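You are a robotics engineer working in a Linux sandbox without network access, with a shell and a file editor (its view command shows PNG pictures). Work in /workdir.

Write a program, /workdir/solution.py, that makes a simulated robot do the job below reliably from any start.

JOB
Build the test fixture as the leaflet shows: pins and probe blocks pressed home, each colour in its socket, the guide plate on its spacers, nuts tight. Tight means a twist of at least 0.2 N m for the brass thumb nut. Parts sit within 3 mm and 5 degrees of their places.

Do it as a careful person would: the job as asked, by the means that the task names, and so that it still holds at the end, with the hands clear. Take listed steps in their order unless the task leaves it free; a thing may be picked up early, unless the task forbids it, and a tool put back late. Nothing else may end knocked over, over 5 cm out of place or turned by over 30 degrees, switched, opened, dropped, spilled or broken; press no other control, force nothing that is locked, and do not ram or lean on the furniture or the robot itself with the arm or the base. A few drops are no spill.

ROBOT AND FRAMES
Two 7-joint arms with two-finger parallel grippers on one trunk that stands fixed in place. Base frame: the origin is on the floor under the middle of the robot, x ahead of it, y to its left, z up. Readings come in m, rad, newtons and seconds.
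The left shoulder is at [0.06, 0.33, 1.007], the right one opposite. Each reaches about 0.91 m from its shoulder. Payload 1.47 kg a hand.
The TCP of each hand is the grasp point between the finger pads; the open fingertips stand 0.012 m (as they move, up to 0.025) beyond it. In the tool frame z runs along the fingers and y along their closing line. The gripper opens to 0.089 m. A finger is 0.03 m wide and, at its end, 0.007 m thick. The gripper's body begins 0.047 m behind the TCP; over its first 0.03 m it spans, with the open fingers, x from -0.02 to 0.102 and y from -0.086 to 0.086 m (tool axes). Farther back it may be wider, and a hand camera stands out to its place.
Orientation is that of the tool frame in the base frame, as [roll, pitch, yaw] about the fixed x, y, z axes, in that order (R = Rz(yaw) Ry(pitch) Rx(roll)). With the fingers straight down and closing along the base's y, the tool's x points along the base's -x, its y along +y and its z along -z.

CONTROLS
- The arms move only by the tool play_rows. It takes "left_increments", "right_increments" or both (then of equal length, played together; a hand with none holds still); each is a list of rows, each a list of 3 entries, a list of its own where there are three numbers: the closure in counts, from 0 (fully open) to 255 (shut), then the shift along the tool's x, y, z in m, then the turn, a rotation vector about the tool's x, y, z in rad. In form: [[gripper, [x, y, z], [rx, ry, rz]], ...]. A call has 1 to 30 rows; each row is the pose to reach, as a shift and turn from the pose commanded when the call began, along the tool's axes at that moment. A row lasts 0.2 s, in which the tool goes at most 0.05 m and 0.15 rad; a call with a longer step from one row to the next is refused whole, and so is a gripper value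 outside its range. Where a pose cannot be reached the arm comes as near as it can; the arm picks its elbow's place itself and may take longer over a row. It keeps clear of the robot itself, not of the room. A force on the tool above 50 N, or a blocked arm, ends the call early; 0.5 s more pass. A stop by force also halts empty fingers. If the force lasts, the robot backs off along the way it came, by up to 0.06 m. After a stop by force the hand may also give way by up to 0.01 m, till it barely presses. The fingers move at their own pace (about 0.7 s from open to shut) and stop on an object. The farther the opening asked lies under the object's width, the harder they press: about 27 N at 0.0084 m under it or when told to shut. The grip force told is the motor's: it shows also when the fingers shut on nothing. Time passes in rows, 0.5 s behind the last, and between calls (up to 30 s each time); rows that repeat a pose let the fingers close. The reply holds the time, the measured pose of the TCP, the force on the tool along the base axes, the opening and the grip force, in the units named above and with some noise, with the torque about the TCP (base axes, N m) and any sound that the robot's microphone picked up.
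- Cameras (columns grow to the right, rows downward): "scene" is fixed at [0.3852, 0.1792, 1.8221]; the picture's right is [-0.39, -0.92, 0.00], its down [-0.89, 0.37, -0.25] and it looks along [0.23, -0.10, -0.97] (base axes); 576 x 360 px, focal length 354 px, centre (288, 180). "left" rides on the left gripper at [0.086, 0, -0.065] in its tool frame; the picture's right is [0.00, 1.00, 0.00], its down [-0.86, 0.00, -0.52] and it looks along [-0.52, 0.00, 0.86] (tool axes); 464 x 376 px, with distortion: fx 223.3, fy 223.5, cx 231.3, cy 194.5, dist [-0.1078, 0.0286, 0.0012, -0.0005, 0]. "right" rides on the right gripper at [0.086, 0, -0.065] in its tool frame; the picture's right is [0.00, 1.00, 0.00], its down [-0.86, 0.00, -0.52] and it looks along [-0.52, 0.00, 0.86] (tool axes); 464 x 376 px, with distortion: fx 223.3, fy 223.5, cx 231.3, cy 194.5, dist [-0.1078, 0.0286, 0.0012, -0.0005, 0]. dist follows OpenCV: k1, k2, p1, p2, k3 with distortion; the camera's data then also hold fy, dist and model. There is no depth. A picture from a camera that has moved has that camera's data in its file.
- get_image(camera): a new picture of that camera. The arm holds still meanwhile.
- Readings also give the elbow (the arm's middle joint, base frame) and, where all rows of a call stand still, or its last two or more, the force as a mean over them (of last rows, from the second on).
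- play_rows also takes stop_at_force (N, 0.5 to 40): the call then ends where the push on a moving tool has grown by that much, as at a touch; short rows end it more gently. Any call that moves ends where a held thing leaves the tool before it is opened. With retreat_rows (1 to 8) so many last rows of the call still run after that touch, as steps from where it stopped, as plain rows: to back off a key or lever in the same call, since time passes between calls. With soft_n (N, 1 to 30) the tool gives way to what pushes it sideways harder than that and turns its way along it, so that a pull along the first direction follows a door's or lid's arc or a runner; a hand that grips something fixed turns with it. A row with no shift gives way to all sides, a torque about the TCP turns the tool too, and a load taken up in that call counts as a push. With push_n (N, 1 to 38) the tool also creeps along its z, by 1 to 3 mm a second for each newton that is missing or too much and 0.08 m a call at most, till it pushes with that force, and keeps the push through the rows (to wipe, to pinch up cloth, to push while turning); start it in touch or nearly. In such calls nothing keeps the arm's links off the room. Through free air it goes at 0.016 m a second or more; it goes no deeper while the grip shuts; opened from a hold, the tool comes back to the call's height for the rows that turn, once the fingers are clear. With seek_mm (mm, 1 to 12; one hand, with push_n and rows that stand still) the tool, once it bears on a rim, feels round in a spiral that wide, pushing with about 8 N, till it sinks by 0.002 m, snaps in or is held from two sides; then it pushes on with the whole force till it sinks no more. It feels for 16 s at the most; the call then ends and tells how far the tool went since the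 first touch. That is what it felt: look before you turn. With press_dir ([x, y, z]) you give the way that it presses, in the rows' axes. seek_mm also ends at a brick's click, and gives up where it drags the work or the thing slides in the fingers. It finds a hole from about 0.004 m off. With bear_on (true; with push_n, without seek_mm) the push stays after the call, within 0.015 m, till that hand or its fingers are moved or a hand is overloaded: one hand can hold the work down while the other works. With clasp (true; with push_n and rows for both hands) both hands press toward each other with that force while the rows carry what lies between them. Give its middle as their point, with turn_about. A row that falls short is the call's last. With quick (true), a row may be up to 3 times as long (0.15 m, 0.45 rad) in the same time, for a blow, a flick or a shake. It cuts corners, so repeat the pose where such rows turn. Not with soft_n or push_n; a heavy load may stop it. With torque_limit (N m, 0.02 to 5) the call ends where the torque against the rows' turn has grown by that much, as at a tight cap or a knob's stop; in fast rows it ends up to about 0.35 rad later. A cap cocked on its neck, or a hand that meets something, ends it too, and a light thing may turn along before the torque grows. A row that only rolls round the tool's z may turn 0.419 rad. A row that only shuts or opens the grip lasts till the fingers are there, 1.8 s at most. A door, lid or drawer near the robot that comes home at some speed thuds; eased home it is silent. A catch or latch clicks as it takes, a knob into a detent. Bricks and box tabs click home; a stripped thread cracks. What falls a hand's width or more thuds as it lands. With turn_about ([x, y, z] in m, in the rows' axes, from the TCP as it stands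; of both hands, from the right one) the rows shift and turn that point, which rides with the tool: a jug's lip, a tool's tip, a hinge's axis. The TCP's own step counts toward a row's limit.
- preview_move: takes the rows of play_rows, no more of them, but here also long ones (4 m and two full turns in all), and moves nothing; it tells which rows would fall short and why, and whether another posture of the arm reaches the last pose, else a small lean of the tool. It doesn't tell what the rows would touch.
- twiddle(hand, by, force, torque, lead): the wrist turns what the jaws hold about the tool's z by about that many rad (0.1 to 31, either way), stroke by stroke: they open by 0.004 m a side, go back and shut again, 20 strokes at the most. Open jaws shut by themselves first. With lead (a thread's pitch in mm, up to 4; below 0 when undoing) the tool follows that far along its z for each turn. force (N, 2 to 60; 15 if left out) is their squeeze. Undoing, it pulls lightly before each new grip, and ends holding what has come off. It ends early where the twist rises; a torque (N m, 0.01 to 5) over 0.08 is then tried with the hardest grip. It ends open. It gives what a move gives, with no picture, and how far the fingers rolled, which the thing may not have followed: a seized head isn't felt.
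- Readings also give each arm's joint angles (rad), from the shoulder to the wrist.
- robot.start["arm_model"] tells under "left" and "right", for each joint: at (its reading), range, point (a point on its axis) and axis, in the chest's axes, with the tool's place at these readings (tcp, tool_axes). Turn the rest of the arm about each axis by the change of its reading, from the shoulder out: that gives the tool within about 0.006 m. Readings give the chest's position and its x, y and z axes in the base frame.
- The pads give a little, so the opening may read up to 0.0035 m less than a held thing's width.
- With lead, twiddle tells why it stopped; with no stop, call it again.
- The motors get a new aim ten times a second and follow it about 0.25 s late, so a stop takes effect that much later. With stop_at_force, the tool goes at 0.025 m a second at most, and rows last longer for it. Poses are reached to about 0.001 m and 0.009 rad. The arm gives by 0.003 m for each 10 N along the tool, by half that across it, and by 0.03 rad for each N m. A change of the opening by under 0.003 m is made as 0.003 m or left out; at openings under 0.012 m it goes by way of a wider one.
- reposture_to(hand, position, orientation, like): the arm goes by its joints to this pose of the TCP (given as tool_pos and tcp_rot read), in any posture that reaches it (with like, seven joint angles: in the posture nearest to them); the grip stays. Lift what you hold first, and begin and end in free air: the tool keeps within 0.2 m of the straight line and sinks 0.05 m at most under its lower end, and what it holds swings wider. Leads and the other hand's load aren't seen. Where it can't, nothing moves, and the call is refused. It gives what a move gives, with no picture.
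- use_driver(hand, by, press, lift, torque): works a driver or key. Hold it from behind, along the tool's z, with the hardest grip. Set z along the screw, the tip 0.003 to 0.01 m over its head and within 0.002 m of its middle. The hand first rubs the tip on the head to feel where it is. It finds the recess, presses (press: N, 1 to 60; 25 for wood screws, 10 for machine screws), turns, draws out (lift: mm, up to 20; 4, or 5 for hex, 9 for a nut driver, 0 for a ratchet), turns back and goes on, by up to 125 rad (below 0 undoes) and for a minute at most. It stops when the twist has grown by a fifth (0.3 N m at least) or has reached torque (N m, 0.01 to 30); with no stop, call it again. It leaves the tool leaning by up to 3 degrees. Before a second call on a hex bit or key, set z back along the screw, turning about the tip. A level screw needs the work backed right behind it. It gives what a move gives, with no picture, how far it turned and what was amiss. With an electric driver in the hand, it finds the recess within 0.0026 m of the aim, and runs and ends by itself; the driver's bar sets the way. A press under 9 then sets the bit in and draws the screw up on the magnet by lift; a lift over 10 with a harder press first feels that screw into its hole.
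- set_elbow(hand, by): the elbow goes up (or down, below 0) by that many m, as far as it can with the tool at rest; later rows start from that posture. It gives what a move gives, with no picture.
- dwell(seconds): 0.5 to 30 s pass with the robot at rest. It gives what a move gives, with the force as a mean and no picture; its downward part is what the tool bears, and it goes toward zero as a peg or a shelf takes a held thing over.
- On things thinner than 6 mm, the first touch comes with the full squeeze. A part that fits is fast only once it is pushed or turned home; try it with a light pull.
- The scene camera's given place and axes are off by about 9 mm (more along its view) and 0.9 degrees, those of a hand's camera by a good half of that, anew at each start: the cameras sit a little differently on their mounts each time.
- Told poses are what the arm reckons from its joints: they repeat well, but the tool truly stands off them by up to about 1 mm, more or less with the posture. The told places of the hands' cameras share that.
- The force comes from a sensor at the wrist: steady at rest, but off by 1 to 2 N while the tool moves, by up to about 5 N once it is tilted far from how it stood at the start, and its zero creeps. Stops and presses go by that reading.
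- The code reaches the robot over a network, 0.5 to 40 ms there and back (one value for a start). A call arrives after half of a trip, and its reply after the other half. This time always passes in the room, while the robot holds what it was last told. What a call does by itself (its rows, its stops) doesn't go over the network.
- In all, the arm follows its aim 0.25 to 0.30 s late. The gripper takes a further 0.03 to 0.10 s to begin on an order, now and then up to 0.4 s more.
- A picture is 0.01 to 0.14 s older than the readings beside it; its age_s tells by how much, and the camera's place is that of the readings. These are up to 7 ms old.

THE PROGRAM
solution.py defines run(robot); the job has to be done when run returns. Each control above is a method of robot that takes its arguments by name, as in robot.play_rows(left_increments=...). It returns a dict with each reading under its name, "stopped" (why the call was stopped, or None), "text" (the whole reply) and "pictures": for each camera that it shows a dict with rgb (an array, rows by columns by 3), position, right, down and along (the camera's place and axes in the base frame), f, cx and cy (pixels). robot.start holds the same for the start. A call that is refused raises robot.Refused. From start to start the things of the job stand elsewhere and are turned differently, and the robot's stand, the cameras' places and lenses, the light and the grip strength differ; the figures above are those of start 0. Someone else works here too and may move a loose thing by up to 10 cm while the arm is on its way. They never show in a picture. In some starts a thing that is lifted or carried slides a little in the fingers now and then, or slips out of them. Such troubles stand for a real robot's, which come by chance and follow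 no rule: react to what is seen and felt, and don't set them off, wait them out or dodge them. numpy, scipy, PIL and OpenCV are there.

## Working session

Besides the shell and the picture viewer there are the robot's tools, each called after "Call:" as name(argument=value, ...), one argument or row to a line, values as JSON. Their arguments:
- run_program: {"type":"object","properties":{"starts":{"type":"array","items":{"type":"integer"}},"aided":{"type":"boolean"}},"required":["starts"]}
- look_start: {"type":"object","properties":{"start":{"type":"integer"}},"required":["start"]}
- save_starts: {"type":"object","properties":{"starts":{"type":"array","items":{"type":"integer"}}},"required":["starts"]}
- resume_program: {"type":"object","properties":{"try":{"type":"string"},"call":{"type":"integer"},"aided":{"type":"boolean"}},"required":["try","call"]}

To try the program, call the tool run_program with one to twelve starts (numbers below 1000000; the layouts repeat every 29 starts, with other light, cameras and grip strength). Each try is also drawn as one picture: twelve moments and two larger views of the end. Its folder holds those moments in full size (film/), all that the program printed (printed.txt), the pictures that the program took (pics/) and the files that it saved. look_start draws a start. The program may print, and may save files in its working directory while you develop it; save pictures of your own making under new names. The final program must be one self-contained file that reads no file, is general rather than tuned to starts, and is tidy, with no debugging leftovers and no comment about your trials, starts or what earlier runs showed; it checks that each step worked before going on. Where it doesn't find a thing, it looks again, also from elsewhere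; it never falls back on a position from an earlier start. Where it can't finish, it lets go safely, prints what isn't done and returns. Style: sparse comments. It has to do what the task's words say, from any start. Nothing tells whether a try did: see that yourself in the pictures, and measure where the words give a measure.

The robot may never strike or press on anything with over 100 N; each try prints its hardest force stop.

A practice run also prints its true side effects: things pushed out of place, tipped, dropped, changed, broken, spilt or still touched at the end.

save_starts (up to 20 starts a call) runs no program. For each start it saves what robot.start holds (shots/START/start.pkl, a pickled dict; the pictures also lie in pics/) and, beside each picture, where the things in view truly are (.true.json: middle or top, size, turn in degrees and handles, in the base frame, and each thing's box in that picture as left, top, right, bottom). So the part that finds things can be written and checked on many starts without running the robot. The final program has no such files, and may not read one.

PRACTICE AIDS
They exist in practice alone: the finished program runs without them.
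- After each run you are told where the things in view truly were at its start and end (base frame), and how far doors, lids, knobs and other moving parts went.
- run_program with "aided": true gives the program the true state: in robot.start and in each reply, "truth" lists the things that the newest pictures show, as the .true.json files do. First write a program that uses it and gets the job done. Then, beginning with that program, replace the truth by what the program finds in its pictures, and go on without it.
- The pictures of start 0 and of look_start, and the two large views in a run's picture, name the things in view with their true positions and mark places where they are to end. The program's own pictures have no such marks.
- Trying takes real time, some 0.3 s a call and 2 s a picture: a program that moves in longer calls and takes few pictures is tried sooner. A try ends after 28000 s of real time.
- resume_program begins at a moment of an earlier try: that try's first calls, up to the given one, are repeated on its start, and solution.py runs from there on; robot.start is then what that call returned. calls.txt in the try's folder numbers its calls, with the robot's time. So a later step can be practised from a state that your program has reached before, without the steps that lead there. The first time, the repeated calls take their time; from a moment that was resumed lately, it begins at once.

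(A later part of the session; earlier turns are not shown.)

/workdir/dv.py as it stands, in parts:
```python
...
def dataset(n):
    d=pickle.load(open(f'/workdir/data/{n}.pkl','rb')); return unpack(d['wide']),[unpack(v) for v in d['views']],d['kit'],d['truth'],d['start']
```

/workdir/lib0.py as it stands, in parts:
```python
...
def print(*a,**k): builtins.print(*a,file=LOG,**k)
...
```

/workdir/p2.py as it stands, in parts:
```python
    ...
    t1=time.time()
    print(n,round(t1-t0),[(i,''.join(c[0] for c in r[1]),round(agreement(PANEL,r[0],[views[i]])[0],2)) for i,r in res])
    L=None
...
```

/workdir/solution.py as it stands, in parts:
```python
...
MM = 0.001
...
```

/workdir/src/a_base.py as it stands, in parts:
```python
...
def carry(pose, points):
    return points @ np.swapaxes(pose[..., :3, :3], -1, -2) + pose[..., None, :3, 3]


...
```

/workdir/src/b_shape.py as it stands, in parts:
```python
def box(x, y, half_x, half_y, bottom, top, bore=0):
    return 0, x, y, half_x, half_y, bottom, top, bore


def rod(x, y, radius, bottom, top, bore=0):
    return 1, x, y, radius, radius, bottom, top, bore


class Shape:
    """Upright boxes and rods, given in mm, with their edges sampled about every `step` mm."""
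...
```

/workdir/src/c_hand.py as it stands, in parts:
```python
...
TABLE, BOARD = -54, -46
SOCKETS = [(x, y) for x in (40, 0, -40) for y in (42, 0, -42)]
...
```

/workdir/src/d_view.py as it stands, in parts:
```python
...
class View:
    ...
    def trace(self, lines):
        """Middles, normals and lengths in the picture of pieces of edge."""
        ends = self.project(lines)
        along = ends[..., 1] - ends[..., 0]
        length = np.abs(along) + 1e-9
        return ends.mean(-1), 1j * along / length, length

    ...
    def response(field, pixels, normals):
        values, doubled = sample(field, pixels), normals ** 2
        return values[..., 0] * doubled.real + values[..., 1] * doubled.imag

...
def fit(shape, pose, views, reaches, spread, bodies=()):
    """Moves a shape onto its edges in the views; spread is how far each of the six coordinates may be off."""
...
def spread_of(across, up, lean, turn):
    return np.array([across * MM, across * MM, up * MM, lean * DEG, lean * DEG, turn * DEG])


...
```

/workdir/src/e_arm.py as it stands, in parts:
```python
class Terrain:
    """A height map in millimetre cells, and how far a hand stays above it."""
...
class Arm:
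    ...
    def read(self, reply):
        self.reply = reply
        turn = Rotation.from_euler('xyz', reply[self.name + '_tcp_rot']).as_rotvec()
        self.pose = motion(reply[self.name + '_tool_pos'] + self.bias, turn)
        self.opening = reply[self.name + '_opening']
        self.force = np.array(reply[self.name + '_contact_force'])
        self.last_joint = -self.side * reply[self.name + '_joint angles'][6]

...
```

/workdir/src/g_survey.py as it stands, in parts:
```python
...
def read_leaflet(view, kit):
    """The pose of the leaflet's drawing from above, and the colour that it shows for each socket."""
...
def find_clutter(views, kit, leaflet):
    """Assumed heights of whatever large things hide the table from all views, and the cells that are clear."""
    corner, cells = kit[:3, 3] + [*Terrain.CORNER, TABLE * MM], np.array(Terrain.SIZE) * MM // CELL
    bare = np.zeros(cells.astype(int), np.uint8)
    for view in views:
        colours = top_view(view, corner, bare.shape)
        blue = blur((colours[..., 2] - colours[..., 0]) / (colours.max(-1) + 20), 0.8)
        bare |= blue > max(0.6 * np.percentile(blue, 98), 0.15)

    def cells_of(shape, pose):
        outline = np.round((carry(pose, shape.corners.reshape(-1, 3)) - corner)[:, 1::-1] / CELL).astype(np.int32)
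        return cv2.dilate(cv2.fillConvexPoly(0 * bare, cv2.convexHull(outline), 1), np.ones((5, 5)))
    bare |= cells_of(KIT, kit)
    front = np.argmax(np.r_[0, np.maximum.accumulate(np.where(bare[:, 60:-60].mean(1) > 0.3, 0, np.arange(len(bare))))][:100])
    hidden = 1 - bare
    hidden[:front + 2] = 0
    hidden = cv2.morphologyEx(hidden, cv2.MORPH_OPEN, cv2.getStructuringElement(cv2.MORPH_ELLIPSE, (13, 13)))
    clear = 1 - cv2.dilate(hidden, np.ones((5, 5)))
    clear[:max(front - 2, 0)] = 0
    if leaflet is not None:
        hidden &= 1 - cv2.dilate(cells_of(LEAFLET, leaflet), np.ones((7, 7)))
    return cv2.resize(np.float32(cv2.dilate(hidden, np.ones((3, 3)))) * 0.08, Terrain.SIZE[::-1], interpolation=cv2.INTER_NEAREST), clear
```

View /workdir/v/a.png

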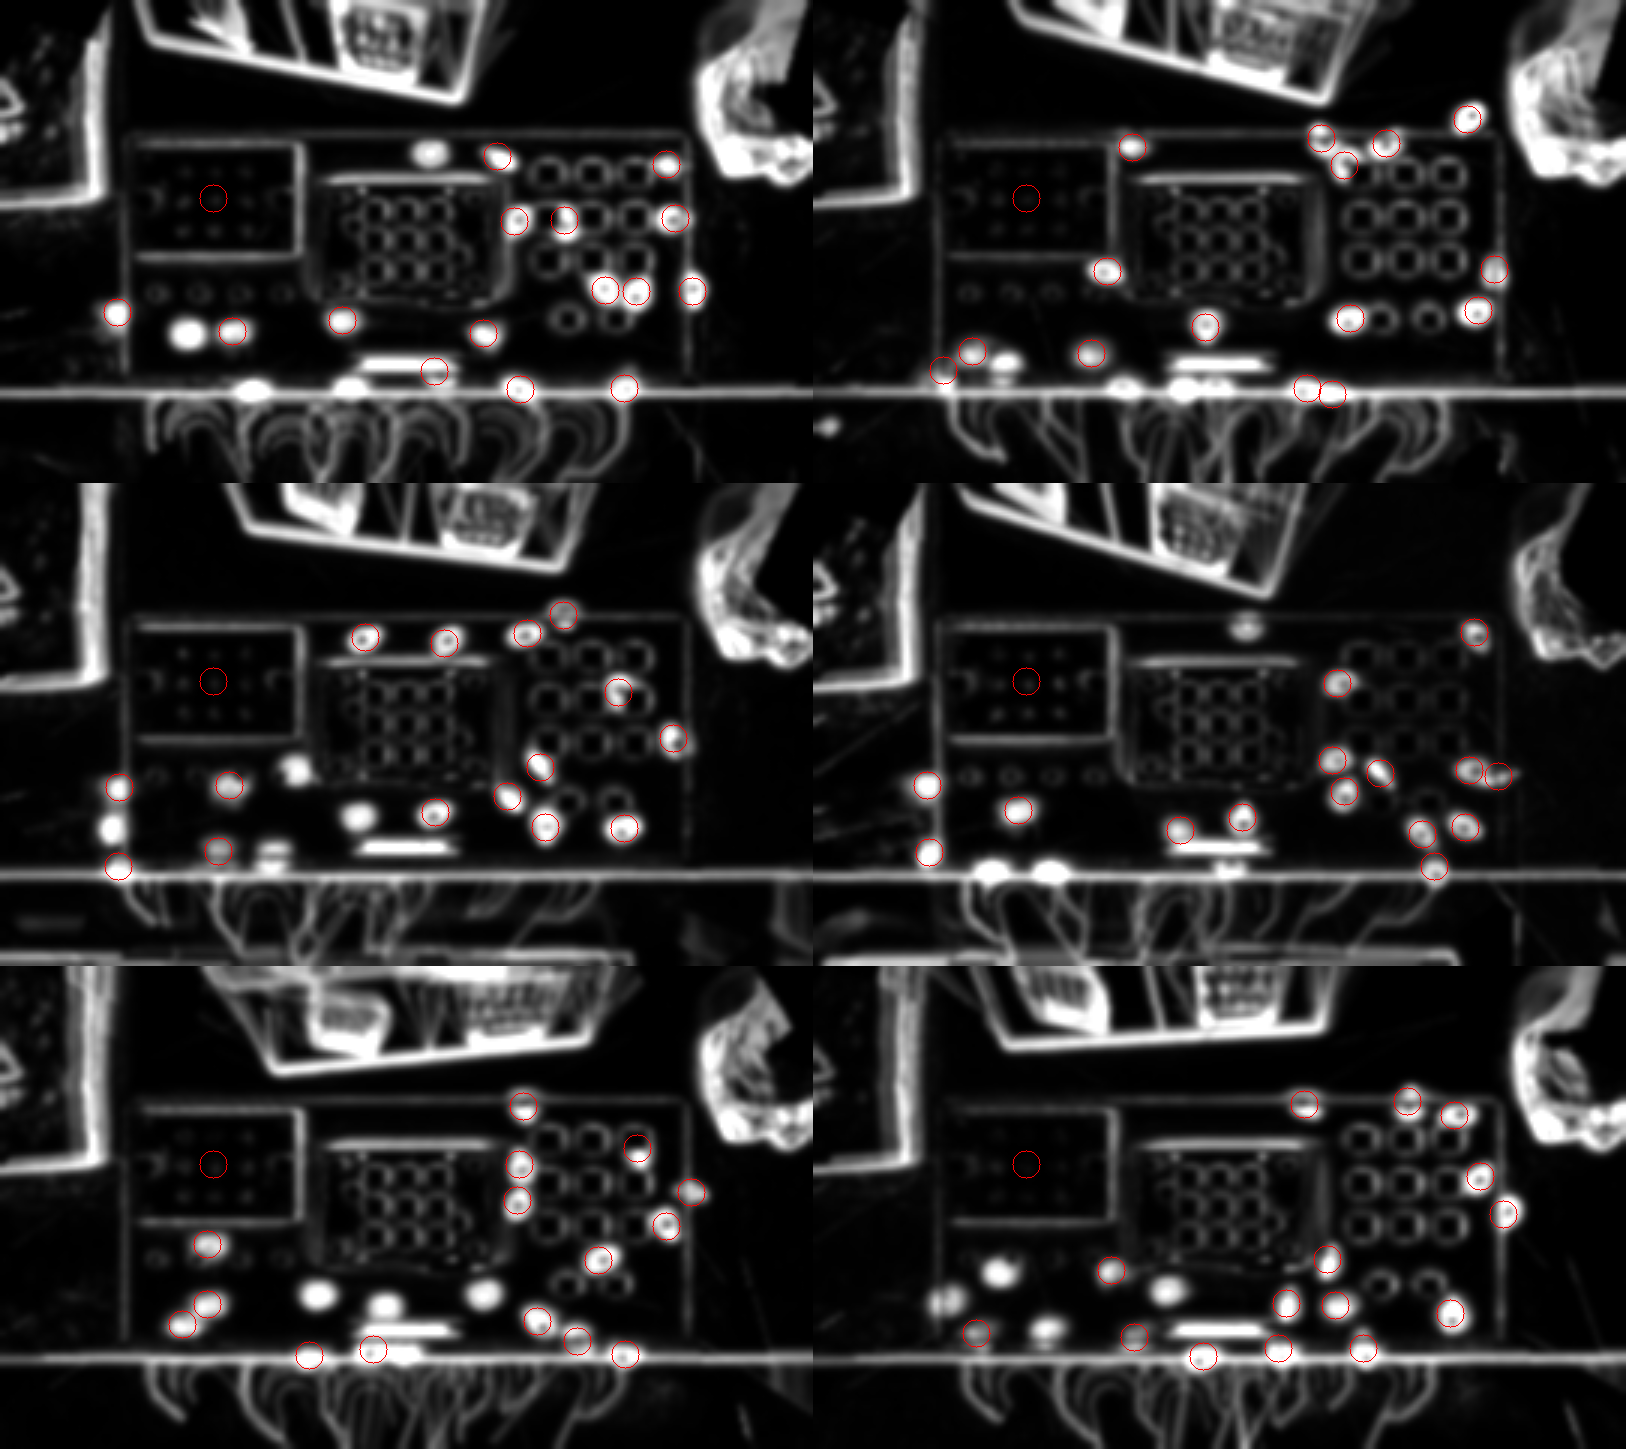

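View /workdir/v/b.png

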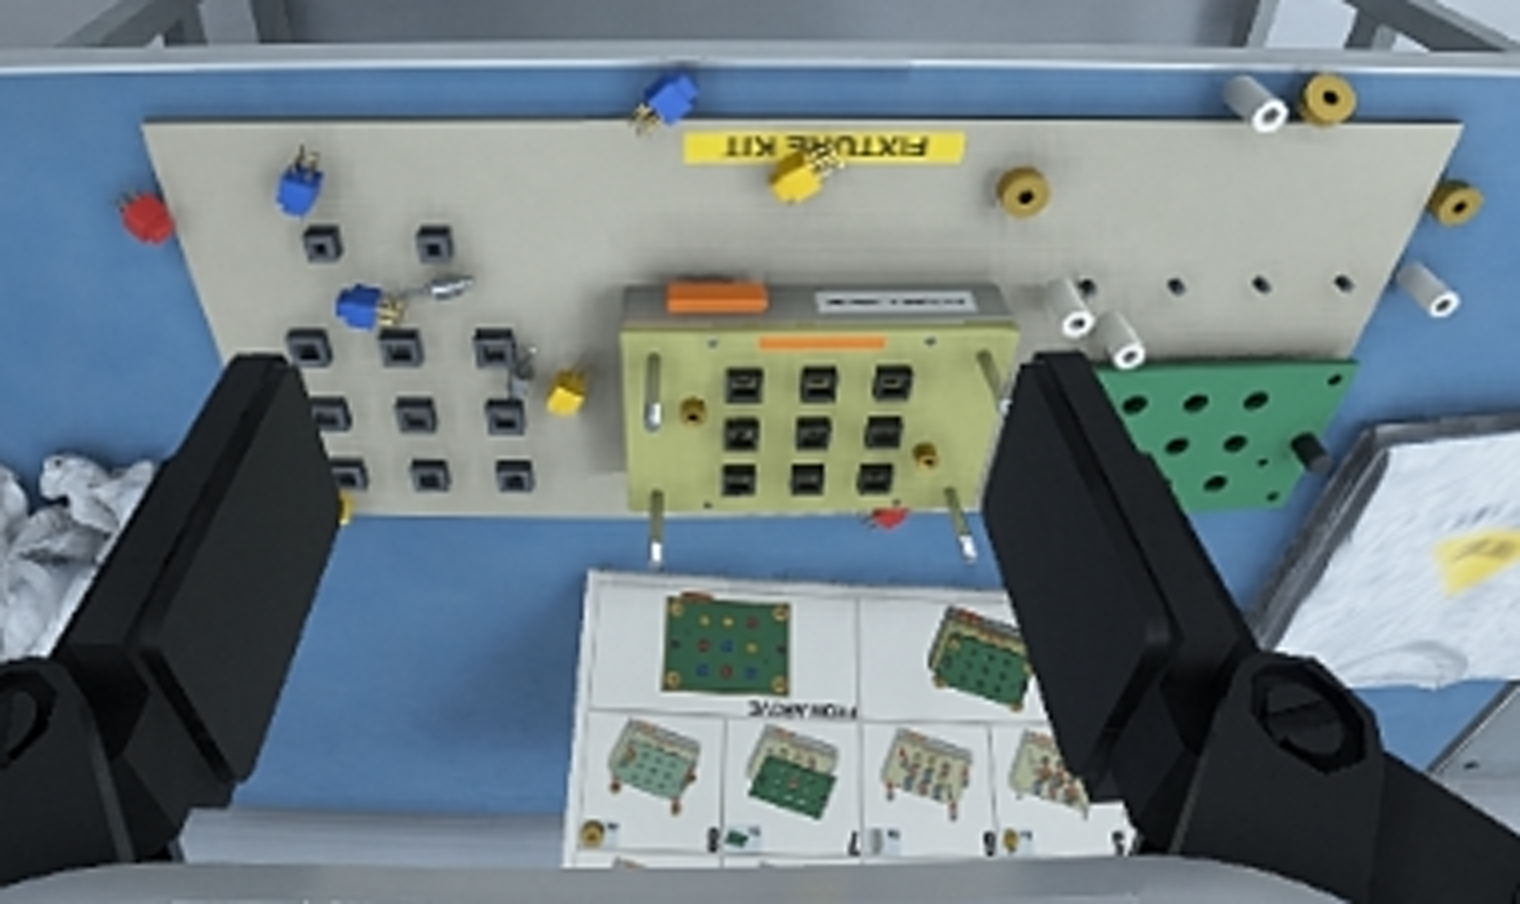

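```bash
cd /workdir && python3 - <<'E'
s=open('/workdir/src/g_survey.py').read()
s=s.replace('''    corner, cells = kit[:3, 3] + [*Terrain.CORNER, TABLE * MM], np.array(Terrain.SIZE) * MM // CELL
    bare = np.zeros(cells.astype(int), np.uint8)
''','''    corner = kit[:3, 3] + [*Terrain.CORNER, TABLE * MM]
    bare = np.zeros([round(side * MM / CELL) for side in Terrain.SIZE], np.uint8)
''')
open('/workdir/src/g_survey.py','w').write(s)
E
sed -i "s/round(agreement(PANEL,r\[0\],\[views\[i\]\])\[0\],2))/int(100*agreement(PANEL,r[0],[views[i]])[0]))/" p2.py; python3 p2.py | sed "s/'brbybrryy', //g" && python3 -c "
import cv2,numpy as np
a=cv2.imread('v/a.png');b=cv2.imread('v/b.png');b=cv2.resize(b,(1600,int(b.shape[0]*1600/b.shape[1])));cv2.imwrite('v/a.png',np.vstack([a,b[:330]]))"
```

```text
0 2 [(0, 91), (9, 90), (16, 91), (17, 90)]
     [251.84 -43.38 -16.57] [250.61 -43.12 -15.21] [ -6.92 -57.2    2.01] [ -7.26 -57.42   3.27]
1 2 [(0, 90), (9, 90), (17, 90)]
     [242.55  35.58 -16.24] [239.8   35.18 -13.51] [-10.3  -58.23  -3.01] [ -9.79 -58.73  -4.73]
2 2 [(2, 90), (9, 90), (16, 90), (17, 90)]
     [235.1  -56.47 -15.94] [232.4  -53.69  -9.68] [  2.67 -59.86   0.7 ] [  1.54 -61.14   3.74]
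3 2 [(0, 89), (16, 90), (17, 90)]
     [247.55 -40.33 -16.57] [242.68 -39.19 -11.64] [-14.62 -57.38  -3.09] [-12.33 -60.08  -9.3 ]
4 3 [(9, 90), (16, 91), (17, 90)]
     [257.68 -33.57 -15.12] [253.04 -34.54 -10.87] [  4.11 -56.73  -0.17] [  5.37 -59.86  -5.39]
5 2 [(16, 90)]
     [252.09 -98.52 -15.86] [251.93 -98.49 -15.63] [ -7.61 -57.65  -0.05] [ -7.46 -57.74  -0.46]
6 2 [(16, 90), (17, 88)]
     [ 274.53 -220.19  -15.32] [ 269.62 -218.54  -10.34] [ 12.78 -57.93   1.29] [ 11.74 -60.74   4.52]
7 2 [(9, 89), (10, 90), (11, 90), (16, 89)]
     [ 210.73 -148.53  -15.55] [ 208.54 -149.23  -10.89] [ -8.28 -58.58  -0.73] [ -6.33 -60.3   -4.27]
8 2 [(0, 90), (9, 88), (17, 88)]
     [234.93  34.91 -15.71] [232.12  34.49 -12.47] [-16.68 -57.71  -2.48] [-15.77 -58.54  -4.97]
9 2 [(9, 90), (10, 91), (16, 90), (17, 90)]
     [ 241.52 -132.04  -14.97] [ 238.49 -130.73   -9.89] [  5.04 -58.14   1.14] [  3.43 -60.89   4.87]
10 2 [(16, 91), (17, 90)]
     [265.75 -18.41 -15.32] [263.73 -19.45 -13.43] [  4.13 -57.95  -1.51] [  4.26 -58.82  -2.9 ]
11 2 [(16, 89), (17, 88)]
     [ 261.68 -149.48  -15.95] [ 261.54 -149.62  -15.61] [ -4.61 -57.33   0.15] [ -4.9  -57.44   1.46]
```

View /workdir/v/a.png

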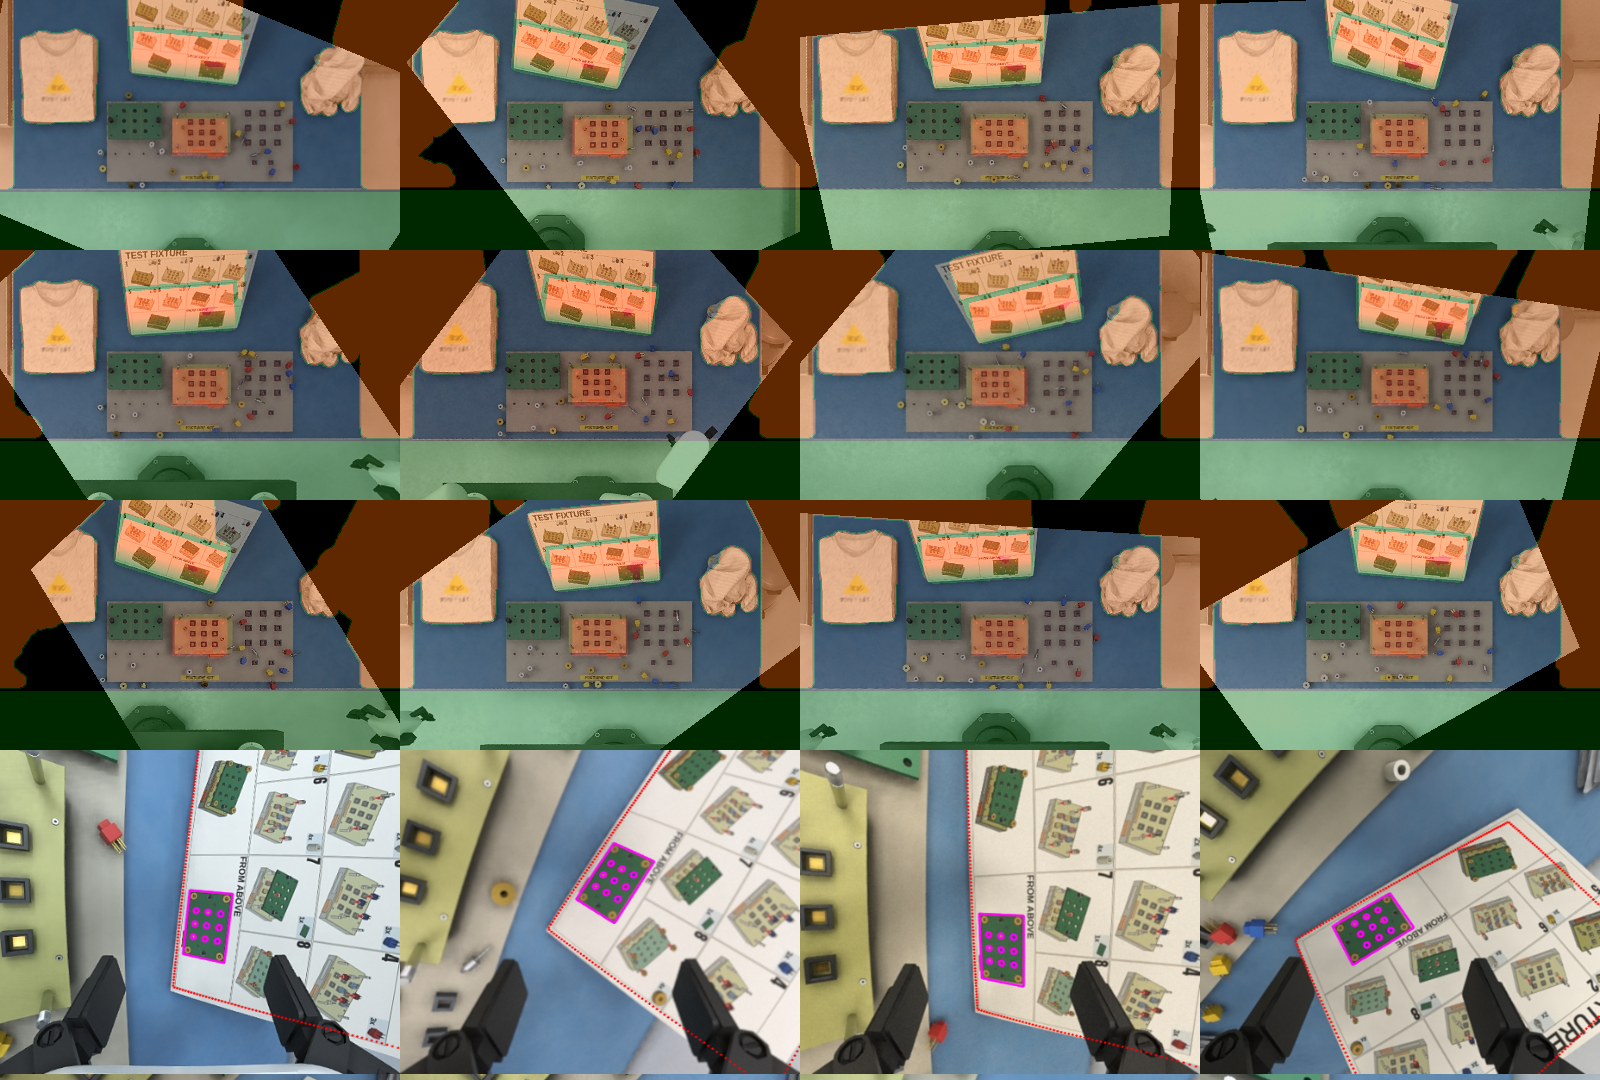

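```bash
cd /workdir && cat > p3.py <<'E'
from dv import *
for n in (2,4,7,9):
    wide,views,K,tr,st=dataset(n)
    res=[(v,r) for v in views if (r:=read_leaflet(v,K))]; L=res[0][1][0]; vs=[v for v,_ in res]; out=[]
    for sc in (.455,.46,.465,.47,.475):
        P=Shape([box(0,0,70*sc,105*sc,0,0)],marks=[rod(x*sc,y*sc,4,0,0) for x,y in SOCKETS])
        L2=fit(P,L,vs,(3,2,1,1),spread_of(10,10,10,10))
        s=0
        for v in vs:
            m,nn,l=v.trace(carry(L2,P.edges)); s+=v.response(v.sharp,m,nn)@l/l.sum()
        print(n,sc,round(s,3),(L2[:3,3]-K[:3,3])*1e3,Rotation.from_matrix(L2[:3,:3]).as_euler('ZYX',degrees=True))
E
python3 p3.py
```

```text
2 0.455 0.548 [230.75 -51.8   -7.05] [  2.92 -57.65   0.17]
2 0.46 0.541 [231.11 -52.26  -7.66] [  2.57 -58.58   1.11]
2 0.465 0.517 [231.48 -52.82  -8.24] [  2.36 -59.63   1.8 ]
2 0.47 0.493 [231.94 -53.29  -8.95] [  2.05 -60.36   2.66]
2 0.475 0.474 [232.4  -53.69  -9.68] [  1.54 -61.14   3.74]
4 0.455 0.42 [249.59 -36.18  -6.33] [  3.59 -56.17   0.39]
4 0.46 0.42 [250.38 -36.34  -7.32] [  3.24 -57.47   1.51]
4 0.465 0.407 [251.34 -36.82  -8.43] [  2.87 -58.7    2.92]
4 0.47 0.39 [252.06 -37.26  -9.29] [  2.35 -60.05   4.32]
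4 0.475 0.374 [252.79 -37.64 -10.15] [  1.68 -61.31   5.8 ]
7 0.455 0.54 [ 206.66 -150.26   -7.14] [ -8.86 -57.89   0.41]
7 0.46 0.539 [ 206.92 -150.37   -7.78] [ -9.16 -58.68   1.  ]
7 0.465 0.512 [ 207.39 -151.06   -8.87] [-10.01 -59.36   2.74]
7 0.47 0.481 [ 207.81 -151.6    -9.8 ] [-10.6  -60.13   3.96]
7 0.475 0.457 [ 208.13 -152.09  -10.54] [-11.19 -60.87   5.06]
9 0.455 0.573 [ 236.14 -128.92   -6.17] [  5.21 -57.93   0.78]
9 0.46 0.577 [ 236.59 -129.33   -6.95] [  4.88 -58.68   1.69]
9 0.465 0.569 [ 237.23 -129.84   -7.98] [  4.46 -59.35   2.71]
9 0.47 0.549 [ 237.92 -130.32   -9.02] [  3.93 -60.08   3.9 ]
9 0.475 0.528 [ 238.51 -130.74   -9.93] [  3.41 -60.87   4.95]
```

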